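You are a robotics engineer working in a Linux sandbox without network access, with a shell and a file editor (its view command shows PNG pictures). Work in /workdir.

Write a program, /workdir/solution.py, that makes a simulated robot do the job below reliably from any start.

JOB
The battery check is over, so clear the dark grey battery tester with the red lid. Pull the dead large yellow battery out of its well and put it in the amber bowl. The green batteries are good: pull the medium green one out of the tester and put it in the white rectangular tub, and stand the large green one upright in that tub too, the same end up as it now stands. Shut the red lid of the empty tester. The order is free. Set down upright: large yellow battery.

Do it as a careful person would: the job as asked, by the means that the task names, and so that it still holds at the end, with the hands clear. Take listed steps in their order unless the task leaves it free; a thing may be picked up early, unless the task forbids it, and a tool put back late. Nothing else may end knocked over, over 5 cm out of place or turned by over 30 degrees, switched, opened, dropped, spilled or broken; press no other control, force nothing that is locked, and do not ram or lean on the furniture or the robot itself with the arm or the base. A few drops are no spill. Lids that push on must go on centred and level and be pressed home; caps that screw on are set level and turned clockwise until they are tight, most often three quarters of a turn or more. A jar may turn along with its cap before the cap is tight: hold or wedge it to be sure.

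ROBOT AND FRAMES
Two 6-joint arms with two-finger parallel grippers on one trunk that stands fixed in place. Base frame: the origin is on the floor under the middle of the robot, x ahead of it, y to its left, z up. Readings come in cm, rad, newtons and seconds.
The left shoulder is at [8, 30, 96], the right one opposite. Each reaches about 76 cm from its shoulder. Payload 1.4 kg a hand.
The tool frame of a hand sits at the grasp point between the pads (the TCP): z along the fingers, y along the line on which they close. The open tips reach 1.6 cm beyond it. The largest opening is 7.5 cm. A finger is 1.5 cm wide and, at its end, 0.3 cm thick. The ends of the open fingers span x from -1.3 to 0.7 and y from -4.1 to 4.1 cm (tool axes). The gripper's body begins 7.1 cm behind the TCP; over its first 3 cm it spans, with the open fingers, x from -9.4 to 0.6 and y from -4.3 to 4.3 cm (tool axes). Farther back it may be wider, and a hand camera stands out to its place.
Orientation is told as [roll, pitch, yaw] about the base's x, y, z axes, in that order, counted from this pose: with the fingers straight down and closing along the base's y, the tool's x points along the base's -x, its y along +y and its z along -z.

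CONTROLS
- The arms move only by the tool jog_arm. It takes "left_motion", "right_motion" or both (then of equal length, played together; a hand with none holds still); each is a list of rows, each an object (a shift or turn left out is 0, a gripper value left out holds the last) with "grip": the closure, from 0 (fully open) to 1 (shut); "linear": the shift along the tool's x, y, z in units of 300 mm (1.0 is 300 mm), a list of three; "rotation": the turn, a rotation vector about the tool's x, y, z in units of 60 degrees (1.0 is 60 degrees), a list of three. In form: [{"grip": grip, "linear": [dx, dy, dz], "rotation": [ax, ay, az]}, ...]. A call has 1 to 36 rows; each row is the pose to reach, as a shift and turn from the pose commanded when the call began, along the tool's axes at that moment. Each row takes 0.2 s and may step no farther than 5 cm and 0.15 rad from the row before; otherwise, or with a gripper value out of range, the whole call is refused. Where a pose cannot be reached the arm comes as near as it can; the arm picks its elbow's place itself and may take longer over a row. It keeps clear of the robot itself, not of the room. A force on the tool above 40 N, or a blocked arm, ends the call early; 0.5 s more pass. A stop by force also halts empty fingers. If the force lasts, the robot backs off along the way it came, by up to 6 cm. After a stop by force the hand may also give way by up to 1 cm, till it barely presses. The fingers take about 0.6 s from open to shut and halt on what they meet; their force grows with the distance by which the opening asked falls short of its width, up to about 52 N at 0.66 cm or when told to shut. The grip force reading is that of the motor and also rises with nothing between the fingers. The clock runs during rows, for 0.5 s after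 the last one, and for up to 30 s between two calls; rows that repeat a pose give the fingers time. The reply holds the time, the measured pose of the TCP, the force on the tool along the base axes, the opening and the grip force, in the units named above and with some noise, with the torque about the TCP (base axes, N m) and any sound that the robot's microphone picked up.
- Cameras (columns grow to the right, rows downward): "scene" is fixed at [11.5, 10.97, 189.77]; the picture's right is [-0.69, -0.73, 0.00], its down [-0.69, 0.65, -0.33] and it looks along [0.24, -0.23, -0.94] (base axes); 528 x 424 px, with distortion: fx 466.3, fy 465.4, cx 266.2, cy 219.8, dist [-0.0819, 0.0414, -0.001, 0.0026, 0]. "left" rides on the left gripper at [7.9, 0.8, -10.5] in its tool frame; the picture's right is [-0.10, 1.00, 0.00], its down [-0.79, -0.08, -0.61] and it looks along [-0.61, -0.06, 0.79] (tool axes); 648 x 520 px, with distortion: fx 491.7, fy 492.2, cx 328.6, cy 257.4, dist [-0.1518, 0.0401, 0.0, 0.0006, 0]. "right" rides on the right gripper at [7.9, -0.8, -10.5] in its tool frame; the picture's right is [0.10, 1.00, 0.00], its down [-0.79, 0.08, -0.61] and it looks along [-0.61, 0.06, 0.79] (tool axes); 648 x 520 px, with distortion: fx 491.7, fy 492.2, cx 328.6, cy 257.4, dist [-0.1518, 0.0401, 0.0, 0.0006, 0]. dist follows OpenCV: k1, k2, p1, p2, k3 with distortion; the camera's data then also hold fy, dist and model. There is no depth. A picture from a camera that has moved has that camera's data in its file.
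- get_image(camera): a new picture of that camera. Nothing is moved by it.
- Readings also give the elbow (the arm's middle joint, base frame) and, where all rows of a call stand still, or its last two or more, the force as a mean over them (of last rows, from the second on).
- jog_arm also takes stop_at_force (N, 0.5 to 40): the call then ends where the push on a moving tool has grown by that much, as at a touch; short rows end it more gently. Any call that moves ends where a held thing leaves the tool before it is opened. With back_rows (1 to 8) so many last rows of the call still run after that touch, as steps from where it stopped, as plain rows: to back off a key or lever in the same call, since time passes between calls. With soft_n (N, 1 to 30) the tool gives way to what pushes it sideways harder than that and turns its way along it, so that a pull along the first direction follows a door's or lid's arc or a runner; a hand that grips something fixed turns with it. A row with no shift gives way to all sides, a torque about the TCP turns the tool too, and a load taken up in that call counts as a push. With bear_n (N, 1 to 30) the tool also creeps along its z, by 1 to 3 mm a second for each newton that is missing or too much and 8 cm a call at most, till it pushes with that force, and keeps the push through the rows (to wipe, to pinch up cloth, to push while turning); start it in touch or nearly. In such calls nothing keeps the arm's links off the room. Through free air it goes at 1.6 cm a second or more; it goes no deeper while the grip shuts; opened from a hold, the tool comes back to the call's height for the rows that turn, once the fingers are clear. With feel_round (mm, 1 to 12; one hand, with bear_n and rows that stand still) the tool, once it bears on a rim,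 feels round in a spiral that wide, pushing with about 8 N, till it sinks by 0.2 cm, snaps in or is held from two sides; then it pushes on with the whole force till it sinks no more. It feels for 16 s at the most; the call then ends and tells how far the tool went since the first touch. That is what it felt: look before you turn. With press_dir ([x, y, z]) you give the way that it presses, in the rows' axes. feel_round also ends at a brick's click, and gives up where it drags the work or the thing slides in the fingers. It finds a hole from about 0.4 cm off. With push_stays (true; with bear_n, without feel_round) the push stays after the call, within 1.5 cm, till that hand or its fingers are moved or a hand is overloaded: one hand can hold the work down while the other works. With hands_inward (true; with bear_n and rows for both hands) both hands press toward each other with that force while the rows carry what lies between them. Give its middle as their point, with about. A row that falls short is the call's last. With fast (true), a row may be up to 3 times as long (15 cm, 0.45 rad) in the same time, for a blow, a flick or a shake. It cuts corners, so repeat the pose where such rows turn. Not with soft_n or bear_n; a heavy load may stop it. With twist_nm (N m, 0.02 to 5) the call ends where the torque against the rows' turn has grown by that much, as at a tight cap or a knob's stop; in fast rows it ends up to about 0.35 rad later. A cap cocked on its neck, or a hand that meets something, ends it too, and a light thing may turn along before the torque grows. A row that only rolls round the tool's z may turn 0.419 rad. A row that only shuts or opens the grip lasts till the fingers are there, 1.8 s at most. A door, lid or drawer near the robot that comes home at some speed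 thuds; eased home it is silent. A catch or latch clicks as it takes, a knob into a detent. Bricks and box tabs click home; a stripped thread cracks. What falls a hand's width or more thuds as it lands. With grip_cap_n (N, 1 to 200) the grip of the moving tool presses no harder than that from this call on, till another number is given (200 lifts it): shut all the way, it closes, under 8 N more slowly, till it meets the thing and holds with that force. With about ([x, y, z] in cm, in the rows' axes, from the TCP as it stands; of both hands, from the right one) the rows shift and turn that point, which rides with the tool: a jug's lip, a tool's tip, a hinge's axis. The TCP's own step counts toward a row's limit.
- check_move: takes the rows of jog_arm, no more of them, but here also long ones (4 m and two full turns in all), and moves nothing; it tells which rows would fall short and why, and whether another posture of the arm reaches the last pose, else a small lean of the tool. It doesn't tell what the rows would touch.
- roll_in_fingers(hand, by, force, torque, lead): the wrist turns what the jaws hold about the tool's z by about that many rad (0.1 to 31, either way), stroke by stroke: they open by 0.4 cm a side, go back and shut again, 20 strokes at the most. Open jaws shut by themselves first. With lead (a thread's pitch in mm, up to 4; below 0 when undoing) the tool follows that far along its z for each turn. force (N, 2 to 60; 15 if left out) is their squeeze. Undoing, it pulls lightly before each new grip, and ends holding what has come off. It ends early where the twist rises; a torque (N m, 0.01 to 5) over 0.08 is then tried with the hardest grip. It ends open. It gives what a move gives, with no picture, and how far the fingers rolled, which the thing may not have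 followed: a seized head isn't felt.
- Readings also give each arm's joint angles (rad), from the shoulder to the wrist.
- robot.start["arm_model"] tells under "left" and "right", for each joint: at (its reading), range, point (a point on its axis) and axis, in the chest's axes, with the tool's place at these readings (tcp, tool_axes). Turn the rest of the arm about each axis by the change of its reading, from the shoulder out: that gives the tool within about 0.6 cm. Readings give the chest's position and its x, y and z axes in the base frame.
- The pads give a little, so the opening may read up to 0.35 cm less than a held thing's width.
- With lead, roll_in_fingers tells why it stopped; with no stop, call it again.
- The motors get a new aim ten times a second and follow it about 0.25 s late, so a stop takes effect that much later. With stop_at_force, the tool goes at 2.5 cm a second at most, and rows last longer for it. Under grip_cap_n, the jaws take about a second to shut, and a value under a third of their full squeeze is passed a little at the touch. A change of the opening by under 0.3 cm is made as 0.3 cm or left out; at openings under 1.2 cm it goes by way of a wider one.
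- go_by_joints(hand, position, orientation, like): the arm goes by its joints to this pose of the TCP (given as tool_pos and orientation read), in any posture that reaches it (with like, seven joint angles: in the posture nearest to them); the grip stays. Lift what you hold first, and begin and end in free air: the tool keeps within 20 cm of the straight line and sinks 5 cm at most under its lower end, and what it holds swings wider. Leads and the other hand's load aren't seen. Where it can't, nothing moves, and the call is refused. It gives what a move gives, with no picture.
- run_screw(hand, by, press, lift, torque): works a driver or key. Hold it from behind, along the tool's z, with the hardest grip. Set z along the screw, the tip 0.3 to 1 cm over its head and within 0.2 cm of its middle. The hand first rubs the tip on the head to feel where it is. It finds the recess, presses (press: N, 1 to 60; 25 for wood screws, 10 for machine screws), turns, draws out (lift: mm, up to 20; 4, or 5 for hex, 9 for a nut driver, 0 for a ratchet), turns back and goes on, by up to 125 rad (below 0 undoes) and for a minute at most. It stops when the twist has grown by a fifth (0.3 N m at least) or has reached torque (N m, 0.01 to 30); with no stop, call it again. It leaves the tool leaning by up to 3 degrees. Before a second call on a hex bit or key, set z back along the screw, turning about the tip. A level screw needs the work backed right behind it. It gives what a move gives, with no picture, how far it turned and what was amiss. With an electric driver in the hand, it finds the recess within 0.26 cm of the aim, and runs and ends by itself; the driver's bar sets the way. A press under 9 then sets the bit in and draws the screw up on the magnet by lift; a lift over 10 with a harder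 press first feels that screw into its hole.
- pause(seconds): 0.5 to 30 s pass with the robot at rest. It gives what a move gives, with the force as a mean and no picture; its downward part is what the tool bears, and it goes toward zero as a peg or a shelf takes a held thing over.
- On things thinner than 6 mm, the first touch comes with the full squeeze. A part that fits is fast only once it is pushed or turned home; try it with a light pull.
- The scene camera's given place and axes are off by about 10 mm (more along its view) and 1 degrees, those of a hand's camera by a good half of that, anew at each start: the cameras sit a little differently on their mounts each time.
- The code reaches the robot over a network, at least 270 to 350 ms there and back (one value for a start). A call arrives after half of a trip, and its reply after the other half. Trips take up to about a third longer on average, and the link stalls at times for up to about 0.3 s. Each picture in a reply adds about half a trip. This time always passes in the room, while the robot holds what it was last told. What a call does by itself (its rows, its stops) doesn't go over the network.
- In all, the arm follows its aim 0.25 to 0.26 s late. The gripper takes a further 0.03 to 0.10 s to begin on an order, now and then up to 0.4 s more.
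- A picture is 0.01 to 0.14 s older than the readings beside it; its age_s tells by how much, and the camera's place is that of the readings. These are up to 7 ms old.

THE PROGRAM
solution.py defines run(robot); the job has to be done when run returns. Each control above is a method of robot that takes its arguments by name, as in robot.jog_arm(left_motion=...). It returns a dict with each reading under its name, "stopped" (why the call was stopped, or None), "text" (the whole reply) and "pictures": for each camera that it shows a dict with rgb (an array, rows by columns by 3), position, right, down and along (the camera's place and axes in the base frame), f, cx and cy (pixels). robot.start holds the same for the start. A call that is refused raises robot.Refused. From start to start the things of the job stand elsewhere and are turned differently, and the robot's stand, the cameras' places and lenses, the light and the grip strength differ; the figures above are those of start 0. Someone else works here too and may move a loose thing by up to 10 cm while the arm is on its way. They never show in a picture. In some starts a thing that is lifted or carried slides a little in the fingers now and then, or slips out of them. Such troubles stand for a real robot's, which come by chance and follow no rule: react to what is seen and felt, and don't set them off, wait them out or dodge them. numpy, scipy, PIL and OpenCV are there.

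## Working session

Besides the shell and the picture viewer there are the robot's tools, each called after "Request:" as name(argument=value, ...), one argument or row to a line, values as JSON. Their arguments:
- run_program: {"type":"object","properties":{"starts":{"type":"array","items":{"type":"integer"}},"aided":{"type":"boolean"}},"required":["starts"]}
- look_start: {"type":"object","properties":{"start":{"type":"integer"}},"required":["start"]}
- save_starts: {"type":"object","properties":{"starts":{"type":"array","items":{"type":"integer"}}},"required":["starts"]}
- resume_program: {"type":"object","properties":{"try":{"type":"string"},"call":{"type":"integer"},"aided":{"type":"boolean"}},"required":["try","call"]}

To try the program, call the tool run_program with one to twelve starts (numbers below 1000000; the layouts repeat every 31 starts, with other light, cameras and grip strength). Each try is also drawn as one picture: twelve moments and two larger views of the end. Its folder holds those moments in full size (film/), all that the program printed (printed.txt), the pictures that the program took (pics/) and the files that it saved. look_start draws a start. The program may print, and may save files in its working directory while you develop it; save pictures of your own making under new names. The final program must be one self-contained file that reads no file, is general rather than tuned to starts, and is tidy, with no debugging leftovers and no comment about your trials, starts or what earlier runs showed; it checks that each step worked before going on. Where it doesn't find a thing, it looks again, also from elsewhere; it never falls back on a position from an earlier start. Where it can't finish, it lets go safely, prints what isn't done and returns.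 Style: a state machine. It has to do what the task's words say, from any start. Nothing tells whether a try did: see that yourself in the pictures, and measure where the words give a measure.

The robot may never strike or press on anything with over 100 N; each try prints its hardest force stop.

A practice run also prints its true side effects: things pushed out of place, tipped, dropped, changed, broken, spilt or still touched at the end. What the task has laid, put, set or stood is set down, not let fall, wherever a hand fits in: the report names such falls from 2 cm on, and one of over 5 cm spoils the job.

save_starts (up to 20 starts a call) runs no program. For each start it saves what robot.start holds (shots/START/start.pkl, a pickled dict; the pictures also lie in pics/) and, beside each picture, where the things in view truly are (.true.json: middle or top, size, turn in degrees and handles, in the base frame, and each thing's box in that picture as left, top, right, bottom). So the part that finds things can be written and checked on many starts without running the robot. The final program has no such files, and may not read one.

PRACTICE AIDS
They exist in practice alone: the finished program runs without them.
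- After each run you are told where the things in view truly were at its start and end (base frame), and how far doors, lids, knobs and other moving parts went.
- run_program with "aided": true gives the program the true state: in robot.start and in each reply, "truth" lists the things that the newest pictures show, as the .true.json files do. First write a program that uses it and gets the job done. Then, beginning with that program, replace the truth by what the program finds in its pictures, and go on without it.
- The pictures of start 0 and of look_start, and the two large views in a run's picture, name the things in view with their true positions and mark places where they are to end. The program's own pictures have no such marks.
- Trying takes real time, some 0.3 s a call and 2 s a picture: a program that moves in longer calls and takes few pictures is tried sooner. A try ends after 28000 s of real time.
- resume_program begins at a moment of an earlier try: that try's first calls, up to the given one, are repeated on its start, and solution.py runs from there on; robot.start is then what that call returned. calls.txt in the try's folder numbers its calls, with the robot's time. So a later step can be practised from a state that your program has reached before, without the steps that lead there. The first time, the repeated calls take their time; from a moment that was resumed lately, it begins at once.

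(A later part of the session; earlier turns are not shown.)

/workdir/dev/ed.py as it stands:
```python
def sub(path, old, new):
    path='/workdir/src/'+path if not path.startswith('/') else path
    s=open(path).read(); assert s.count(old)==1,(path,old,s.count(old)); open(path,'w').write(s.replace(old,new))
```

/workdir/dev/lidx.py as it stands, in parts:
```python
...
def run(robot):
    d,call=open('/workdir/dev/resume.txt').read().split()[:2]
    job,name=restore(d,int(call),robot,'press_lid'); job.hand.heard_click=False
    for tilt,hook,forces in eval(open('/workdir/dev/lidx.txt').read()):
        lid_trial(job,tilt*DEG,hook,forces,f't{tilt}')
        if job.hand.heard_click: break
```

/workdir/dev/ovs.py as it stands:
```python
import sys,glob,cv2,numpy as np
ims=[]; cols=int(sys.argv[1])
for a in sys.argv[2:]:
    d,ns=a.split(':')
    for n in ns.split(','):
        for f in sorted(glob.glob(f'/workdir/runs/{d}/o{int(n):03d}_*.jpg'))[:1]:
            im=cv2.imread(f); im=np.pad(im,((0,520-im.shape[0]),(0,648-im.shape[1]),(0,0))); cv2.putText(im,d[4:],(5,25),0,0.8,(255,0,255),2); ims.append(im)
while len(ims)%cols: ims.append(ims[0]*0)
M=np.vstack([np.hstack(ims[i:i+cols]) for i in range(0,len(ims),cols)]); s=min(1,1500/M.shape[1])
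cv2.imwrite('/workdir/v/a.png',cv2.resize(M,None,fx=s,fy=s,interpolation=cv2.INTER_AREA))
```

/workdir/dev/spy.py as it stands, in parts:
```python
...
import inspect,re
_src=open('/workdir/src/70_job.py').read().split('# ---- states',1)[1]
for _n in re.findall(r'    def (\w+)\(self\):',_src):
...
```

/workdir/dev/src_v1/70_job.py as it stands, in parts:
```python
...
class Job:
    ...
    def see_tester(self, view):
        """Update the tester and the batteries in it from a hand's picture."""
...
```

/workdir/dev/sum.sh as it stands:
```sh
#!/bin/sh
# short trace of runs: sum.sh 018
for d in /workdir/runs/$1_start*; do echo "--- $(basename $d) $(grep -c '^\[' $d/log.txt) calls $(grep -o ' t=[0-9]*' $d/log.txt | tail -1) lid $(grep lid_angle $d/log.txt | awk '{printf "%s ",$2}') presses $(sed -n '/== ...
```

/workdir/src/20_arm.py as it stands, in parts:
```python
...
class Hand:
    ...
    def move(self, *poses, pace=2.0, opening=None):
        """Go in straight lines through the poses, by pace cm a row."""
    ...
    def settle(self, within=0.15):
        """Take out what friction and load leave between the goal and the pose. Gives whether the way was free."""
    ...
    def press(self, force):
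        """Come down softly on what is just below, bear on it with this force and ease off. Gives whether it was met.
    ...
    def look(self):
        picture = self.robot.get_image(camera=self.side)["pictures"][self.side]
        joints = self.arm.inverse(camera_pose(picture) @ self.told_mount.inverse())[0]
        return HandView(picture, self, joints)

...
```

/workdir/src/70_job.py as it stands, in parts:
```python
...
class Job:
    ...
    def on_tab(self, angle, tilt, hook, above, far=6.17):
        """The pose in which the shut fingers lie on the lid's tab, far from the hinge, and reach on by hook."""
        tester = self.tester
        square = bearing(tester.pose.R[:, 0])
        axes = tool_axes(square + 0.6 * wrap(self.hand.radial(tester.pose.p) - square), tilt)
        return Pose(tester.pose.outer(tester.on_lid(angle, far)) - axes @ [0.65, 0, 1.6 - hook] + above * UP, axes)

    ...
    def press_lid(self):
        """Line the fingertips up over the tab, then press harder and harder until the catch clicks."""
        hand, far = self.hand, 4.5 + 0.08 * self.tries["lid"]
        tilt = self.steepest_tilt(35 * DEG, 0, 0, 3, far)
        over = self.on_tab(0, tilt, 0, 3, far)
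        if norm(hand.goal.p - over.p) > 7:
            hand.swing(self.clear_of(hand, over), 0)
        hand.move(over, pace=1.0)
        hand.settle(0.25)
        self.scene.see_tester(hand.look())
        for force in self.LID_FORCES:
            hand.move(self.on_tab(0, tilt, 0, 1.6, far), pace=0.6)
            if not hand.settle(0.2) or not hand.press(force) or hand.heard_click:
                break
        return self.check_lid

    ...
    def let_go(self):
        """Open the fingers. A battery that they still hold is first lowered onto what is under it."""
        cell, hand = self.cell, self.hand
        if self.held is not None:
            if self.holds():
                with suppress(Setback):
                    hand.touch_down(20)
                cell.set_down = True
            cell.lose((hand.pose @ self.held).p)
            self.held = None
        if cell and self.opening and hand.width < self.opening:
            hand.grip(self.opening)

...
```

```bash
cd /workdir && ls runs/044_start16/ | head -30; python3 dev/ovs.py 2 044_start16:3,13
```

```text
calls.txt
film
film.png
log.pkl
log.txt
o003_001.jpg
o003_002.jpg
o013_003.jpg
o017_004.jpg
o020_005.jpg
o023_006.jpg
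pics
printed.txt
sights.pkl
snap.pkl
solution.py
```

View /workdir/v/a.png

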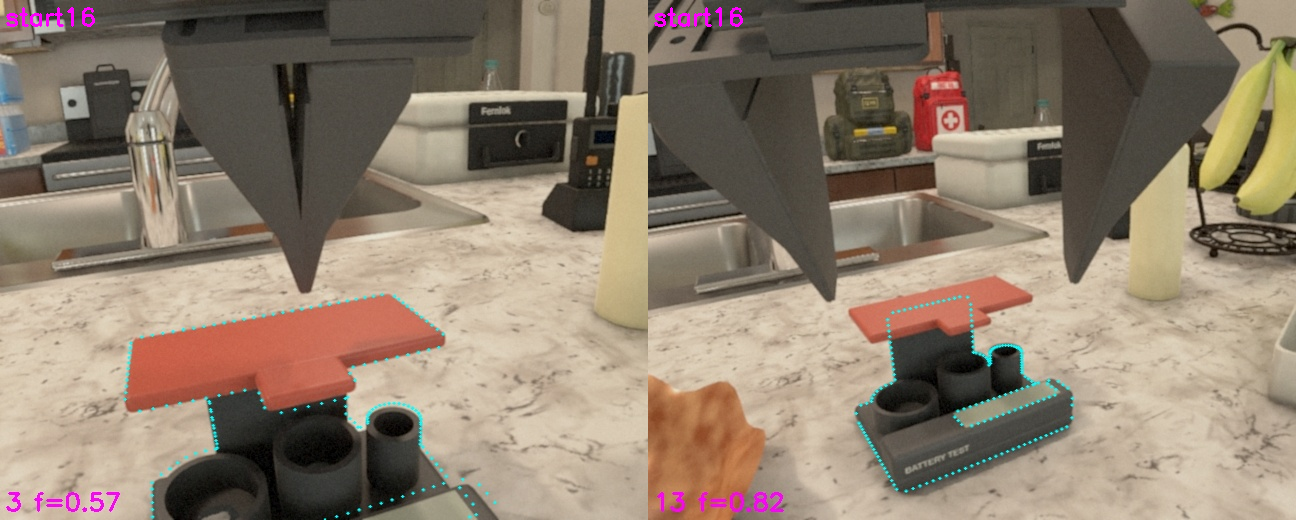

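```bash
cd /workdir && python3 - <<'E'
import sys; sys.path.insert(0,'/workdir/dev')
from ed import sub
sub('70_job.py','''        self.scene.see_tester(hand.look())
        for force in self.LID_FORCES:
            hand.move(self.on_tab(0, tilt, 0, 1.6, far), pace=0.6)
            if not hand.settle(0.2) or not hand.press(force) or hand.heard_click:
                break
''','''        with suppress(Setback):
            self.scene.see_tester(hand.look())
        for force in self.LID_FORCES:
            hand.move(self.on_tab(0, tilt, 0, 1.6, far), pace=0.6)
            if hand.heard_click or not hand.settle(0.2) or not hand.press(force):
                break
''')
E
./mk.sh; for d in runs/037_start* runs/042_start*; do echo $d $(grep -n "== pull_lid" -B3 $d/log.txt | grep '^[0-9]*-\[' | head -1 | cut -c1-30) $(grep -c click $d/log.txt); done
```

```text
2064 solution.py
runs/037_start13 310-[175] pic right 1
runs/037_start14 303-[178] pic right 1
runs/037_start15 210-[119] pic left 1
runs/037_start19 296-[168] pic left 1
runs/037_start2 297-[175] pic left 1
runs/037_start5 304-[162] pic left 1
runs/042_start16 390-[209] pic left 0
runs/042_start17 441-[221] pic right 1
runs/042_start8 355-[189] pic left 1
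runs/042_start9 467-[255] pic left 1
```

Request:
run_program(
  starts=[16,2,3,4,14,19],
)

```text
start 16: the program ran to its end; ended at 261 s after 146 calls; force stops 0; side effects: none; picture: runs/045_start16/film.png
truly, at the start (base frame, cm): large battery middle [52.0, 13.4, 95.6], turned -90.0 degrees; amber bowl middle [49.4, 32.0, 93.6], turned -177.0 degrees; medium battery middle [52.0, 9.2, 96.2], turned -90.0 degrees; battery tub middle [38.6, -20.2, 93.4], turned 111.0 degrees; large battery middle [43.2, 9.0, 94.4], turned -85.0 degrees; battery tester lid middle [55.4, 10.0, 101.3], turned to 100.0 degrees (shut 0.0, open 100.0); battery tester middle [51.2, 10.0, 95.0], turned -90.0 degrees; led candle middle [59.1, 47.4, 99.4], turned 10.0 degrees; headlamp band middle [54.0, -65.7, 93.1], its own corners [[48.3, -63.0, 91.5], [49.1, -55.4, 91.5], [49.1, -55.4, 94.7], [48.3, -63.0, 94.7]], 18% lying open; bunch of bananas middle [62.8, -42.6, 107.7], turned -90.0 degrees; banana stand middle [65.2, -40.8, 106.5], turned -90.0 degrees
truly, at the end (base frame, cm): large battery middle [49.9, 30.9, 95.0], turned -77.0 degrees; amber bowl middle [49.4, 32.0, 93.6], turned -177.0 degrees; medium battery middle [38.0, -17.1, 94.3], turned -123.0 degrees; battery tub middle [38.6, -20.2, 93.4], turned 111.0 degrees; large battery middle [42.3, -23.2, 94.8], turned -124.0 degrees; battery tester lid middle [52.3, 10.4, 99.2], turned to 0.0 degrees (shut 0.0, open 100.0); headlamp switch middle [46.7, -59.0, 98.2], slid to -0.0 (shut 0.0, open 0.2); headlamp head middle [46.0, -58.9, 95.0], turned to 0.0 degrees (shut 0.0, open 60.0); headlamp middle [50.4, -59.4, 95.8], turned -96.0 degrees; led candle middle [59.1, 47.4,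 99.4], turned 10.0 degrees; bunch of bananas middle [62.8, -42.6, 107.7], turned -90.0 degrees; led candle middle [59.4, -58.5, 100.6], turned 110.0 degrees; short flashlight switch middle [44.9, -73.9, 95.8], slid to -0.0 (shut 0.0, open 0.2); headlamp band middle [54.0, -65.7, 93.1], its own corners [[48.3, -63.0, 91.5], [49.1, -55.4, 91.5], [49.1, -55.4, 94.7], [48.3, -63.0, 94.7]], 18% lying open; short flashlight middle [45.5, -75.7, 98.8], turned -160.0 degrees; banana stand middle [65.2, -40.8, 106.5], turned -90.0 degrees
truly, parts that move: battery tester lid turns from 0 (shut) to 100 (open) degrees: 100 at the start, 0 to 100 on the way, 0 at the end; two-way radio talk key slides from 0 (shut) to 2 (open) mm: -0 at the start, -0 to -0 on the way, -0 at the end; two-way radio weather key slides from 0 (shut) to 2 (open) mm: -0 at the start, -0 to -0 on the way, -0 at the end; two-way radio one key slides from 0 (shut) to 1 (open) mm: -0 at the start, -0 to -0 on the way, -0 at the end; two-way radio four key slides from 0 (shut) to 1 (open) mm: -0 at the start, -0 to -0 on the way, -0 at the end; two-way radio eight key slides from 0 (shut) to 1 (open) mm: -0 at the start, -0 to -0 on the way, -0 at the end; two-way radio nine key slides from 0 (shut) to 1 (open) mm: -0 at the start, -0 to -0 on the way, -0 at the end; two-way radio seven key slides from 0 (shut) to 1 (open) mm: -0 at the start, -0 to -0 on the way, -0 at the end
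The job is done.

start 2: the program ran to its end; ended at 1087 s after 465 calls; force stops 0; side effects: none; picture: runs/045_start2/film.png
truly, at the start (base frame, cm): large battery middle [67.0, 18.4, 95.6], turned -90.0 degrees; amber bowl middle [57.0, 40.9, 93.6], turned -159.0 degrees; medium battery middle [67.0, 14.2, 96.2], turned -90.0 degrees; battery tub middle [58.0, -15.6, 93.4], turned -20.0 degrees; large battery middle [54.0, 14.0, 94.4], turned 87.0 degrees; battery tester lid middle [70.4, 15.0, 101.3], turned to 100.0 degrees (shut 0.0, open 100.0); battery tester middle [66.2, 15.0, 95.0], turned -90.0 degrees; headlamp middle [65.4, -54.4, 95.8], turned -96.0 degrees; led candle middle [75.6, -12.7, 99.3], turned 60.0 degrees; headlamp band middle [69.0, -60.7, 93.1], its own corners [[63.3, -58.0, 91.5], [64.1, -50.4, 91.5], [64.1, -50.4, 94.7], [63.3, -58.0, 94.7]], 18% lying open; led candle middle [74.1, 52.4, 99.4], turned 10.0 degrees; bunch of bananas middle [77.8, -37.6, 107.7], turned -90.0 degrees; led candle middle [74.4, -53.5, 100.6], turned 110.0 degrees; banana stand middle [80.2, -35.8, 106.5], turned -90.0 degrees
truly, at the end (base frame, cm): large battery middle [57.9, 40.1, 95.0], turned -67.0 degrees; amber bowl middle [57.0, 40.9, 93.6], turned -159.0 degrees; medium battery middle [55.7, -12.2, 93.0], turned -153.0 degrees; battery tub middle [58.1, -15.4, 93.4], turned -20.0 degrees; large battery middle [52.3, -12.0, 94.8], turned 64.0 degrees; battery tester lid middle [66.5, 15.3, 99.2], turned to -0.0 degrees (shut 0.0, open 100.0); headlamp switch middle [61.7, -54.0, 98.2], slid to -0.0 (shut 0.0, open 0.2); headlamp head middle [61.0, -53.9, 95.0], turned to 0.0 degrees (shut 0.0, open 60.0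); tail cap middle [60.5, -70.7, 107.2], turned -160.0 degrees; short flashlight switch middle [59.9, -68.9, 95.8], slid to -0.0 (shut 0.0, open 0.2); headlamp middle [65.4, -54.4, 95.8], turned -96.0 degrees
truly, parts that move: battery tester lid turns from 0 (shut) to 100 (open) degrees: 100 at the start, -0 to 100 on the way, -0 at the end; headlamp switch slides from 0 (shut) to 2 (open) mm: -0 at the start, -0 to -0 on the way, -0 at the end; headlamp head turns from 0 (shut) to 60 (open) degrees: 0 at the start, 0 to 0 on the way, 0 at the end; short flashlight switch slides from 0 (shut) to 2 (open) mm: -0 at the start, -0 to -0 on the way, -0 at the end; two-way radio seven key slides from 0 (shut) to 1 (open) mm: -0 at the start, -0 to -0 on the way, -0 at the end; two-way radio weather key slides from 0 (shut) to 2 (open) mm: -0 at the start, -0 to -0 on the way, -0 at the end; tap lever turns from 0 (shut) to 35 (open) degrees: 0 at the start, 0 to 0 on the way, 0 at the end; two-way radio one key slides from 0 (shut) to 1 (open) mm: -0 at the start, -0 to -0 on the way, -0 at the end
carry: the large green battery has shifted in the fingers
carry: the right arm stopped: stopped in row 14 (right hand): the held thing left the tool; the commanded pose is now the measured one
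aim: the medium green battery is not where it was
examine: the medium green battery is not where it was
examine: the medium green battery is not where it was
examine: the medium green battery is not where it was
aim: the medium green battery is not where it was
examine: the medium green battery is not where it was
aim: the medium green battery is not where it was
examine: the medium green battery is not where it was
examine: the medium green battery is not where it was
examine: the medium green battery is not where it was
examine: the medium green battery is not where it was
aim: the medium green battery is not where it was
examine: the medium green battery is not where it was
close: the fingers did not close on the medium green battery alone
aim: the medium green battery is not where it was
reach: the medium green battery has moved
aim: the medium green battery is not where it was
aim: the medium green battery is not where it was
Not done: the medium green battery is not set down in the tub

start 3: the program ran to its end; ended at 377 s after 220 calls; force stops 0; side effects: none; picture: runs/045_start3/film.png
truly, at the start (base frame, cm): large battery middle [67.0, 18.4, 95.6], turned -90.0 degrees; amber bowl middle [60.0, 37.0, 93.6], turned 85.0 degrees; medium battery middle [67.0, 14.2, 96.2], turned -90.0 degrees; battery tub middle [60.8, -12.8, 93.4], turned -81.0 degrees; large battery middle [54.0, 11.7, 94.4], turned -51.0 degrees; battery tester lid middle [70.4, 15.0, 101.3], turned to 100.0 degrees (shut 0.0, open 100.0); battery tester middle [66.2, 15.0, 95.0], turned -90.0 degrees; led candle middle [75.6, -12.7, 99.3], turned 60.0 degrees; led candle middle [74.1, 52.4, 99.4], turned 10.0 degrees; bunch of bananas middle [77.8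, -37.6, 107.7], turned -90.0 degrees; banana stand middle [80.2, -35.8, 106.5], turned -90.0 degrees
truly, at the end (base frame, cm): large battery middle [60.0, 36.1, 95.0], turned -71.0 degrees; amber bowl middle [60.0, 37.0, 93.6], turned 85.0 degrees; medium battery middle [61.6, -15.9, 94.3], turned -109.0 degrees; battery tub middle [60.8, -12.8, 93.4], turned -81.0 degrees; large battery middle [60.2, -8.2, 94.8], turned -71.0 degrees; battery tester lid middle [67.3, 15.2, 99.2], turned to -0.0 degrees (shut 0.0, open 100.0); headlamp switch middle [61.7, -54.0, 98.2], slid to -0.0 (shut 0.0, open 0.2); headlamp head middle [61.0, -53.9, 95.0], turned to 0.0 degrees (shut 0.0, open 60.0); tail cap middle [60.5, -70.7, 107.2], turned -160.0 degrees; headlamp middle [65.4, -54.4, 95.8], turned -96.0 degrees; short flashlight switch middle [59.9, -68.9, 95.8], slid to -0.0 (shut 0.0, open 0.2)
truly, parts that move: battery tester lid turns from 0 (shut) to 100 (open) degrees: 100 at the start, -0 to 100 on the way, -0 at the end; two-way radio talk key slides from 0 (shut) to 2 (open) mm: -0 at the start, -0 to -0 on the way, -0 at the end; two-way radio power knob turns from 0 (shut) to 240 (open) degrees: 0 at the start, 0 to 0 on the way, 0 at the end; tap lever turns from 0 (shut) to 35 (open) degrees: 0 at the start, 0 to 0 on the way, 0 at the end; headlamp head turns from 0 (shut) to 60 (open) degrees: 0 at the start, 0 to 0 on the way, 0 at the end; headlamp switch slides from 0 (shut) to 2 (open) mm: -0 at the start, -0 to -0 on the way, -0 at the end; two-way radio weather key slides from 0 (shut) to 2 (open) mm: -0 at the start, -0 to -0 on the way, -0 at the end; two-way radio one key slides from 0 (shut) to 1 (open) mm: -0 at the start, -0 to -0 on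 the way, -0 at the end
The job is done.

start 4: the program ran to its end; ended at 441 s after 242 calls; force stops 0; side effects: none; picture: runs/045_start4/film.png
truly, at the start (base frame, cm): large battery middle [67.0, 18.4, 95.6], turned -90.0 degrees; amber bowl middle [65.9, 33.1, 93.6], turned -92.0 degrees; medium battery middle [67.0, 14.2, 96.2], turned -90.0 degrees; battery tub middle [60.2, -13.8, 93.4], turned 73.0 degrees; large battery middle [55.6, 10.9, 94.4], turned 31.0 degrees; battery tester lid middle [70.4, 15.0, 101.3], turned to 100.0 degrees (shut 0.0, open 100.0); battery tester middle [66.2, 15.0, 95.0], turned -90.0 degrees; led candle middle [75.6, -12.7, 99.3], turned 60.0 degrees; led candle middle [74.1, 52.4, 99.4], turned 10.0 degrees; bunch of bananas middle [77.8, -37.6, 107.7], turned -90.0 degrees; banana stand middle [80.2, -35.8, 106.5], turned -90.0 degrees
truly, at the end (base frame, cm): large battery middle [65.1, 34.5, 95.0], turned -77.0 degrees; amber bowl middle [65.9, 33.1, 93.6], turned -92.0 degrees; medium battery middle [59.6, -16.9, 94.3], turned -146.0 degrees; battery tub middle [60.2, -13.8, 93.4], turned 73.0 degrees; large battery middle [61.7, -9.9, 94.8], turned 14.0 degrees; battery tester lid middle [67.4, 15.2, 99.2], turned to -0.0 degrees (shut 0.0, open 100.0); headlamp switch middle [61.7, -54.0, 98.2], slid to -0.0 (shut 0.0, open 0.2); headlamp head middle [61.0, -53.9, 95.0], turned to 0.0 degrees (shut 0.0, open 60.0); headlamp middle [65.4, -54.4, 95.8], turned -96.0 degrees
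truly, parts that move: battery tester lid turns from 0 (shut) to 100 (open) degrees: 100 at the start, -0 to 100 on the way, -0 at the end; two-way radio enter key slides from 0 (shut) to 1 (open) mm: -0 at the start, -0 to -0 on the way, -0 at the end; two-way radio weather key slides from 0 (shut) to 2 (open) mm: -0 at the start, -0 to -0 on the way, -0 at the end; two-way radio one key slides from 0 (shut) to 1 (open) mm: -0 at the start, -0 to -0 on the way, -0 at the end; two-way radio four key slides from 0 (shut) to 1 (open) mm: -0 at the start, -0 to -0 on the way, -0 at the end; two-way radio seven key slides from 0 (shut) to 1 (open) mm: -0 at the start, -0 to -0 on the way, -0 at the end; two-way radio two key slides from 0 (shut) to 1 (open) mm: -0 at the start, -0 to -0 on the way, -0 at the end; two-way radio five key slides from 0 (shut) to 1 (open) mm: -0 at the start, -0 to -0 on the way, -0 at the end
carry: the left arm stopped: stopped in row 5 (left hand): the held thing left the tool; the commanded pose is now the measured one
The job is done.

start 14: the program ran to its end; ended at 371 s after 220 calls; force stops 0; side effects: none; picture: runs/045_start14/film.png
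truly, at the start (base frame, cm): large battery middle [67.0, -1.6, 95.6], turned -90.0 degrees; amber bowl middle [55.4, 21.3, 93.6], turned 19.0 degrees; medium battery middle [67.0, -5.8, 96.2], turned -90.0 degrees; battery tub middle [52.0, -26.8, 93.4], turned -91.0 degrees; large battery middle [47.6, -8.9, 94.4], turned -1.0 degrees; battery tester lid middle [70.4, -5.0, 101.3], turned to 100.0 degrees (shut 0.0, open 100.0); battery tester middle [66.2, -5.0, 95.0], turned -90.0 degrees; led candle middle [74.1, 32.4, 99.4], turned 10.0 degrees
truly, at the end (base frame, cm): large battery middle [56.4, 21.0, 95.0], turned -62.0 degrees; amber bowl middle [55.4, 21.3, 93.6], turned 19.0 degrees; medium battery middle [52.8, -29.4, 94.3], turned -110.0 degrees; battery tub middle [52.0, -26.8, 93.4], turned -91.0 degrees; large battery middle [52.7, -21.4, 94.8], turned -18.0 degrees; battery tester lid middle [66.7, -5.4, 99.2], turned to -0.0 degrees (shut 0.0, open 100.0)
truly, parts that move: battery tester lid turns from 0 (shut) to 100 (open) degrees: 100 at the start, -0 to 100 on the way, -0 at the end; tap lever turns from 0 (shut) to 35 (open) degrees: 0 at the start, 0 to 0 on the way, 0 at the end
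The job is done.

start 19: the program ran to its end; ended at 412 s after 231 calls; force stops 0; side effects: none; picture: runs/045_start19/film.png
truly, at the start (base frame, cm): large battery middle [67.0, 18.4, 95.6], turned -90.0 degrees; amber bowl middle [65.1, 34.1, 93.6], turned 91.0 degrees; medium battery middle [67.0, 14.2, 96.2], turned -90.0 degrees; battery tub middle [57.4, -16.7, 93.4], turned 96.0 degrees; large battery middle [54.1, 6.6, 94.4], turned -28.0 degrees; battery tester lid middle [70.4, 15.0, 101.3], turned to 100.0 degrees (shut 0.0, open 100.0); battery tester middle [66.2, 15.0, 95.0], turned -90.0 degrees; headlamp head middle [61.0, -53.9, 95.0], turned to 0.0 degrees (shut 0.0, open 60.0); headlamp switch middle [61.7, -54.0, 98.2], slid to -0.0 (shut 0.0, open 0.2); headlamp middle [65.4, -54.4, 95.8], turned -96.0 degrees; led candle middle [75.6, -12.7, 99.3], turned 60.0 degrees; headlamp band middle [69.0, -60.7, 93.1], its own corners [[63.3, -58.0, 91.5], [64.1, -50.4, 91.5], [64.1, -50.4, 94.7], [63.3, -58.0, 94.7]], 18% lying open; led candle middle [74.1, 52.4, 99.4], turned 10.0 degrees; bunch of bananas middle [77.8, -37.6, 107.7], turned -90.0 degrees; banana stand middle [80.2, -35.8, 106.5], turned -90.0 degrees; led candle middle [74.4, -53.5, 100.6], turned 110.0 degrees
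truly, at the end (base frame, cm): large battery middle [65.7, 33.1, 95.0], turned -76.0 degrees; amber bowl middle [65.1, 34.1, 93.6], turned 91.0 degrees; medium battery middle [59.1, -19.7, 94.3], turned -104.0 degrees; battery tub middle [57.4, -16.7, 93.4], turned 96.0 degrees; large battery middle [59.0, -11.5, 94.8], turned -45.0 degrees; battery tester lid middle [67.4, 15.5, 99.2], turned to -0.0 degrees (shut 0.0, open 100.0); headlamp switch middle [61.7, -54.0, 98.2], slid to -0.0 (shut 0.0, open 0.2); headlamp head middle [61.0, -53.9, 95.0], turned to 0.0 degrees (shut 0.0, open 60.0); tail cap middle [60.5, -70.7, 107.2], turned -160.0 degrees; short flashlight switch middle [59.9, -68.9, 95.8], slid to -0.0 (shut 0.0, open 0.2)
truly, parts that move: battery tester lid turns from 0 (shut) to 100 (open) degrees: 100 at the start, -0 to 100 on the way, -0 at the end; headlamp head turns from 0 (shut) to 60 (open) degrees: 0 at the start, 0 to 0 on the way, 0 at the end; headlamp switch slides from 0 (shut) to 2 (open) mm: -0 at the start, -0 to -0 on the way, -0 at the end; two-way radio weather key slides from 0 (shut) to 2 (open) mm: -0 at the start, -0 to -0 on the way, -0 at the end; two-way radio talk key slides from 0 (shut) to 2 (open) mm: -0 at the start, -0 to -0 on the way, -0 at the end; two-way radio one key slides from 0 (shut) to 1 (open) mm: -0 at the start, -0 to -0 on the way, -0 at the end; two-way radio four key slides from 0 (shut) to 1 (open) mm: -0 at the start, -0 to -0 on the way, -0 at the end; two-way radio two key slides from 0 (shut) to 1 (open) mm: -0 at the start, -0 to -0 on the way, -0 at the end
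The job is done.
```

```bash
cd /workdir && dev/sum.sh 045 6; for s in 16 2 3 4 14 19; do echo "--- $s"; sed -n '/== press_lid/,/== check_lid/p' runs/045_start$s/log.txt | cut -c1-150; done
```

```text
--- 045_start14 220 calls  t=371 lid 100 1  presses 17 clicks 1
[18] == search large green battery 
--- 045_start16 146 calls  t=261 lid 100 1  presses 11 clicks 1
--- 045_start19 231 calls  t=412 lid 100 0  presses 20 clicks 1
[18] == search large green battery 
--- 045_start2 465 calls  t=1087 lid 100 0  presses 17 clicks 1
[18] == search large green battery 
[38] carry the large green battery has shifted in the fingers
[160] carry the right arm stopped: stopped in row 14 (right hand): the held thing left the tool; the commanded pose 
[165] == search medium green battery 
[168] == examine medium green battery 
[186] aim the medium green battery is not where it was
--- 045_start3 220 calls  t=377 lid 100 0  presses 14 clicks 1
--- 045_start4 242 calls  t=441 lid 100 0  presses 17 clicks 1
[18] == search large green battery 
[75] carry the left arm stopped: stopped in row 5 (left hand): the held thing left the tool; the commanded pose is 
[82] == search large yellow battery 
[85] == examine large yellow battery 
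--- 16
== press_lid  
[122] l t=211 n=6 read=[ 50.99   9.61 104.45] F=[ 1.4 -1.2  0.4] w=0.0 gf=45.1  
[123] l t=212 n=1 read=[ 50.81   9.72 103.98] F=[-4.8  1.6 -3.1] w=0.0 gf=45.0  
[124] l t=213 n=1 read=[ 50.74   9.63 103.82] F=[-3.9  0.9 -1.1] w=0.0 gf=44.9  
[125] pic left 
     fit [54.11 11.07 91.23] up=[-0.06 -0.    1.  ] f=0.59 
     fit [54.14 11.08 91.23] up=[-0.06 -0.    1.  ] f=0.63 
[126] l t=215 n=3 read=[ 50.49  10.02 101.84] F=[ 9.1 -6.3  4. ] w=0.0 gf=44.7  
[127] l t=216 n=1 read=[ 50.5   10.03 101.85] F=[-1.7  1.1 -2.1] w=0.0 gf=44.5  
[128] l t=217 n=1 read=[ 50.51  10.06 101.95] F=[-0.5 -1.1 -0.9] w=0.0 gf=45.2  
[129] l t=218 n=1 read=[ 50.6   10.06 102.19] F=[-0.9  0.5 -3.2] w=0.0 gf=44.5  
[130] l t=220 n=6 read=[ 49.96  10.4  101.42] F=[ 2.1 -0.7  5.1] w=0.0 gf=45.0  
[131] l t=222 n=6 read=[ 49.96  10.37 101.24] F=[-4.   1.1  0.6] w=0.0 gf=45.0  ['heard: click']
[132] l t=224 n=6 read=[ 50.59  10.24 102.41] F=[ 0.3  0.1 -1.8] w=0.0 gf=44.9  
== check_lid  
--- 2
== press_lid  
[438] l t=1036 n=5 read=[ 64.31  15.21 101.68] F=[ 4.5 -1.5  2.3] w=0.0 gf=44.2  
[439] l t=1037 n=1 read=[ 64.36  15.24 101.67] F=[-4.6  1.3 -1.3] w=0.0 gf=44.7  
[440] l t=1038 n=1 read=[ 64.44  15.32 101.71] F=[-7.4  2.5 -2.8] w=0.0 gf=44.5  
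[441] pic left 
     fit [68.9  15.57 91.81] up=[-0.08 -0.    1.  ] f=0.66 
[442] l t=1040 n=3 read=[ 64.4   16.09 100.4 ] F=[ 5.8 -1.8  1.6] w=0.0 gf=44.3  
[443] l t=1041 n=1 read=[ 64.43  16.11 100.55] F=[ 0.8 -0.2 -1.6] w=0.0 gf=44.4  
[444] l t=1042 n=1 read=[ 64.4   16.05 100.71] F=[ 4.5 -2.   0.6] w=0.0 gf=44.4  
[445] l t=1044 n=6 read=[63.74 16.2  99.81] F=[2.6 0.  4.4] w=0.0 gf=44.5  
[446] l t=1047 n=9 read=[64.12 16.22 99.79] F=[-5.2  1.4 -1.7] w=0.0 gf=44.4  
[447] l t=1049 n=6 read=[ 64.39  16.16 101.  ] F=[ 3.5 -1.3 -0.8] w=0.0 gf=44.1  
[448] l t=1050 n=1 read=[ 64.41  16.15 101.13] F=[-8.1  2.5 -5. ] w=0.0 gf=43.9  
[449] l t=1051 n=1 read=[ 64.38  15.9  101.16] F=[-8.9  1.8 -5.4] w=0.0 gf=44.4  
[450] l t=1052 n=1 read=[ 64.36  15.88 101.12] F=[-8.9  3.4 -3.6] w=0.0 gf=44.5  
[451] l t=1053 n=1 read=[ 64.32  15.93 101.08] F=[-7.1  2.8 -2.3] w=0.0 gf=44.2  
[452] l t=1055 n=6 read=[63.95 16.07 99.74] F=[-1.7  1.2  2.8] w=0.0 gf=44.0  
[453] l t=1058 n=11 read=[64.1  15.9  99.48] F=[ 3.5 -1.6  0.3] w=0.0 gf=44.8  ['heard: click']
[454] l t=1060 n=6 read=[ 64.19  15.94 100.11] F=[-5.7  1.7 -3.9] w=0.0 gf=44.3  
== check_lid  
--- 3
== press_lid  
[193] l t=320 n=5 read=[ 65.04  14.93 102.6 ] F=[-5.8  2.  -1.4] w=0.0 gf=38.4  
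[194] pic left 
     fit [68.27 15.76 91.79] up=[-0.08 -0.01  1.  ] f=0.59 
     fit [68.29 15.76 91.79] up=[-0.08 -0.01  1.  ] f=0.60 
[195] l t=322 n=3 read=[ 64.75  15.3  100.92] F=[ 5.1 -2.4  2.2] w=0.0 gf=38.1  
[196] l t=323 n=1 read=[ 64.7   15.62 101.59] F=[10.7 -3.9  3.1] w=0.0 gf=38.0  
[197] l t=325 n=6 read=[ 64.22  15.74 100.66] F=[ 5.5 -1.9  5.3] w=0.0 gf=37.9  
[198] l t=328 n=8 read=[ 64.17  15.62 100.77] F=[ 2.4 -0.3  0. ] w=0.0 gf=38.4  
[199] l t=330 n=6 read=[ 64.8   15.67 101.82] F=[-1.8  0.4 -3.5] w=0.0 gf=37.3  
[200] l t=331 n=1 read=[ 64.75  15.55 101.86] F=[ 3.2 -0.8  0.3] w=0.0 gf=38.3  
[201] l t=332 n=1 read=[ 64.8   15.6  102.06] F=[12.2 -3.2  4.3] w=0.0 gf=38.1  
[202] l t=333 n=1 read=[ 64.72  15.39 101.86] F=[ 7.9 -2.3  1.4] w=0.0 gf=38.1  
[203] l t=334 n=1 read=[ 64.62  15.32 101.74] F=[-4.4  1.4 -3.4] w=0.0 gf=38.0  
[204] l t=336 n=6 read=[ 64.21  15.4  100.59] F=[1.  0.5 3. ] w=0.0 gf=38.3  
[205] l t=339 n=11 read=[ 64.49  15.46 100.33] F=[-5.2  2.2 -1. ] w=0.0 gf=38.2  ['heard: click']
[206] l t=341 n=6 read=[ 64.43  15.51 101.01] F=[-0.9  0.7 -2.4] w=0.0 gf=38.0  
== check_lid  
--- 4
== press_lid  
[212] l t=379 n=5 read=[ 65.1   14.82 103.43] F=[-12.1   3.1  -5.1] w=0.0 gf=41.8  
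[213] l t=380 n=1 read=[ 65.29  14.98 103.37] F=[-8.2  1.6 -2.6] w=0.0 gf=41.8  
[214] pic left 
     fit [69.96 12.89 91.68] up=[-0.08  0.    1.  ] f=0.53 
     fit [69.96 12.9  91.68] up=[-0.08  0.    1.  ] f=0.54 
[215] l t=383 n=3 read=[ 64.73  14.88 101.76] F=[11.5 -3.3  3.5] w=0.0 gf=42.1  
[216] l t=384 n=1 read=[ 64.78  14.95 101.96] F=[ 8.4 -2.6  1.6] w=0.0 gf=41.6  
[217] l t=385 n=1 read=[ 64.79  14.95 102.05] F=[ 9.  -1.2 -0.1] w=0.0 gf=41.6  
[218] l t=386 n=1 read=[ 64.85  14.87 102.41] F=[-6.4  2.8 -5.3] w=0.0 gf=41.8  
[219] l t=388 n=6 read=[ 64.3   14.94 101.36] F=[-4.5  1.3  0.3] w=0.0 gf=42.0  
[220] l t=391 n=8 read=[ 64.25  15.07 101.5 ] F=[10.6 -3.6  3.5] w=0.0 gf=42.1  
[221] l t=393 n=6 read=[ 64.9   14.83 103.08] F=[ 7.7 -2.7  3.2] w=0.0 gf=41.4  
[222] l t=394 n=1 read=[ 64.87  14.93 102.96] F=[ 7.  -2.7  3.2] w=0.0 gf=41.4  
[223] l t=395 n=1 read=[ 64.72  14.87 102.91] F=[-3.9  1.6 -2. ] w=0.0 gf=41.2  
[224] l t=396 n=1 read=[ 64.74  14.9  102.87] F=[ 5.9 -2.1  2. ] w=0.0 gf=42.0  
[225] l t=397 n=1 read=[ 64.66  14.89 102.7 ] F=[-5.9  2.5 -3.5] w=0.0 gf=41.6  
[226] l t=399 n=6 read=[ 64.62  14.89 101.22] F=[-12.    3.7  -0.7] w=0.0 gf=41.7  
[227] l t=402 n=11 read=[ 64.61  14.89 101.05] F=[-8.2  2.2 -1.1] w=0.0 gf=42.0  ['heard: click']
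[228] l t=404 n=6 read=[ 64.68  14.92 101.78] F=[ 8.2 -3.   1.9] w=0.0 gf=42.4  
== check_lid  
--- 14
== press_lid  
[190] r t=312 n=5 read=[ 64.07  -4.81 102.31] F=[-7.4 -2.9 -3. ] w=0.0 gf=44.2  
[191] r t=313 n=1 read=[ 64.19  -4.9  103.08] F=[3.6 1.3 1. ] w=0.0 gf=43.4  
[192] r t=314 n=1 read=[ 64.21  -4.96 102.94] F=[5.9 2.3 2.5] w=0.0 gf=43.7  
[193] r t=315 n=1 read=[ 64.07  -5.1  103.  ] F=[8.8 5.5 2.8] w=0.0 gf=43.7  
[194] r t=316 n=1 read=[ 64.07  -5.1  102.98] F=[ 0.5  0.4 -1.7] w=0.0 gf=43.8  
[195] pic right 
     fit [68.28 -6.52 92.16] up=[-0.06  0.01  1.  ] f=0.46 
     fit [69.26 -6.9  92.07] up=[-0.07  0.01  1.  ] f=0.71 
[196] r t=318 n=3 read=[ 63.34  -5.82 102.4 ] F=[9.  5.3 2.9] w=0.0 gf=43.8  
[197] r t=320 n=6 read=[ 62.86  -6.05 101.25] F=[-5.5 -1.5  1.6] w=0.0 gf=43.5  
[198] r t=323 n=9 read=[ 63.13  -6.18 101.3 ] F=[-6.2 -3.3 -2.7] w=0.0 gf=43.7  
[199] r t=325 n=6 read=[ 63.52  -5.95 102.9 ] F=[11.2  6.2  3.3] w=0.0 gf=43.7  
[200] r t=326 n=1 read=[ 63.47  -5.85 102.91] F=[-0.1  0.  -1.1] w=0.0 gf=43.3  
[201] r t=327 n=1 read=[ 63.42  -5.8  103.42] F=[-2.9 -2.5 -1.4] w=0.0 gf=43.6  
[202] r t=328 n=1 read=[ 63.39  -5.79 102.92] F=[ 1.5 -0.3  2.1] w=0.0 gf=44.1  
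[203] r t=329 n=1 read=[ 63.37  -5.71 102.76] F=[-5.5 -3.4 -1.4] w=0.0 gf=43.8  
[204] r t=331 n=6 read=[ 63.36  -5.65 101.09] F=[-5.8 -2.5  2.4] w=0.0 gf=43.7  
[205] r t=334 n=11 read=[ 63.44  -5.48 100.88] F=[-9.8 -5.5 -1.6] w=0.0 gf=43.8  ['heard: click']
[206] r t=336 n=6 read=[ 63.47  -5.5  101.14] F=[8.8 4.1 2.8] w=0.0 gf=44.0  
== check_lid  
--- 19
== press_lid  
[198] l t=346 n=5 read=[ 65.46  15.58 101.42] F=[10.  -4.1  4.7] w=0.0 gf=40.4  
[199] l t=348 n=1 read=[ 65.39  15.53 100.97] F=[ 6.2 -1.7  2.7] w=0.0 gf=40.2  
[200] l t=349 n=1 read=[ 65.37  15.6  101.  ] F=[-5.8  1.7 -4.1] w=0.0 gf=40.1  
[201] l t=350 n=1 read=[ 65.43  15.62 101.67] F=[ 9.3 -3.1  2. ] w=0.0 gf=39.8  
[202] l t=351 n=1 read=[ 65.44  15.44 102.43] F=[ 7.3 -1.6  2.8] w=0.0 gf=39.8  
[203] pic left 
     fit [70.59 15.89 91.91] up=[-0.08  0.    1.  ] f=0.64 
[204] l t=353 n=2 read=[ 64.99  15.51 102.31] F=[ 7.2 -2.   2.9] w=0.0 gf=40.5  
[205] l t=354 n=1 read=[ 65.    15.55 102.14] F=[-2.5  0.   0. ] w=0.0 gf=40.2  
[206] l t=355 n=1 read=[ 64.91  15.72 101.67] F=[-12.1   4.1  -3.9] w=0.0 gf=40.2  
[207] l t=356 n=1 read=[ 64.98  15.56 101.21] F=[-4.2  1.8 -0.7] w=0.0 gf=40.0  
[208] l t=357 n=1 read=[ 64.98  15.55 101.2 ] F=[ 2.  -1.1  1.9] w=0.0 gf=39.8  
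[209] l t=359 n=6 read=[65.25 15.54 99.92] F=[-10.4   3.2   0.4] w=0.0 gf=40.8  
[210] l t=362 n=9 read=[ 65.59  15.38 100.01] F=[10.8 -1.9  5.1] w=0.0 gf=40.1  
[211] l t=364 n=6 read=[ 65.33  15.42 100.12] F=[-5.8  2.7 -4.6] w=0.0 gf=40.3  
[212] l t=365 n=1 read=[ 65.02  15.65 100.67] F=[12.2 -2.8  3.3] w=0.0 gf=40.0  
[213] l t=366 n=1 read=[ 64.98  15.63 100.62] F=[ 0.3 -0.1 -2.5] w=0.0 gf=40.3  
[214] l t=367 n=1 read=[ 65.    15.59 101.12] F=[-4.3  0.8 -3.4] w=0.0 gf=40.0  
[215] l t=370 n=6 read=[ 64.47  15.78 100.05] F=[-10.9   2.2  -1.6] w=0.0 gf=39.8  
[216] l t=373 n=11 read=[64.59 15.52 99.82] F=[ 4.7 -1.3  0.8] w=0.0 gf=40.1  ['heard: click']
[217] l t=375 n=6 read=[ 64.8   15.49 101.26] F=[ 3.6 -1.1 -0.9] w=0.0 gf=39.5  
== check_lid  
```

```bash
cd /workdir && python3 dev/ovs.py 3 045_start4:214 045_start14:195 045_start19:203 045_start2:441 045_start3:194 045_start16:125
```

```text
(no output)
```

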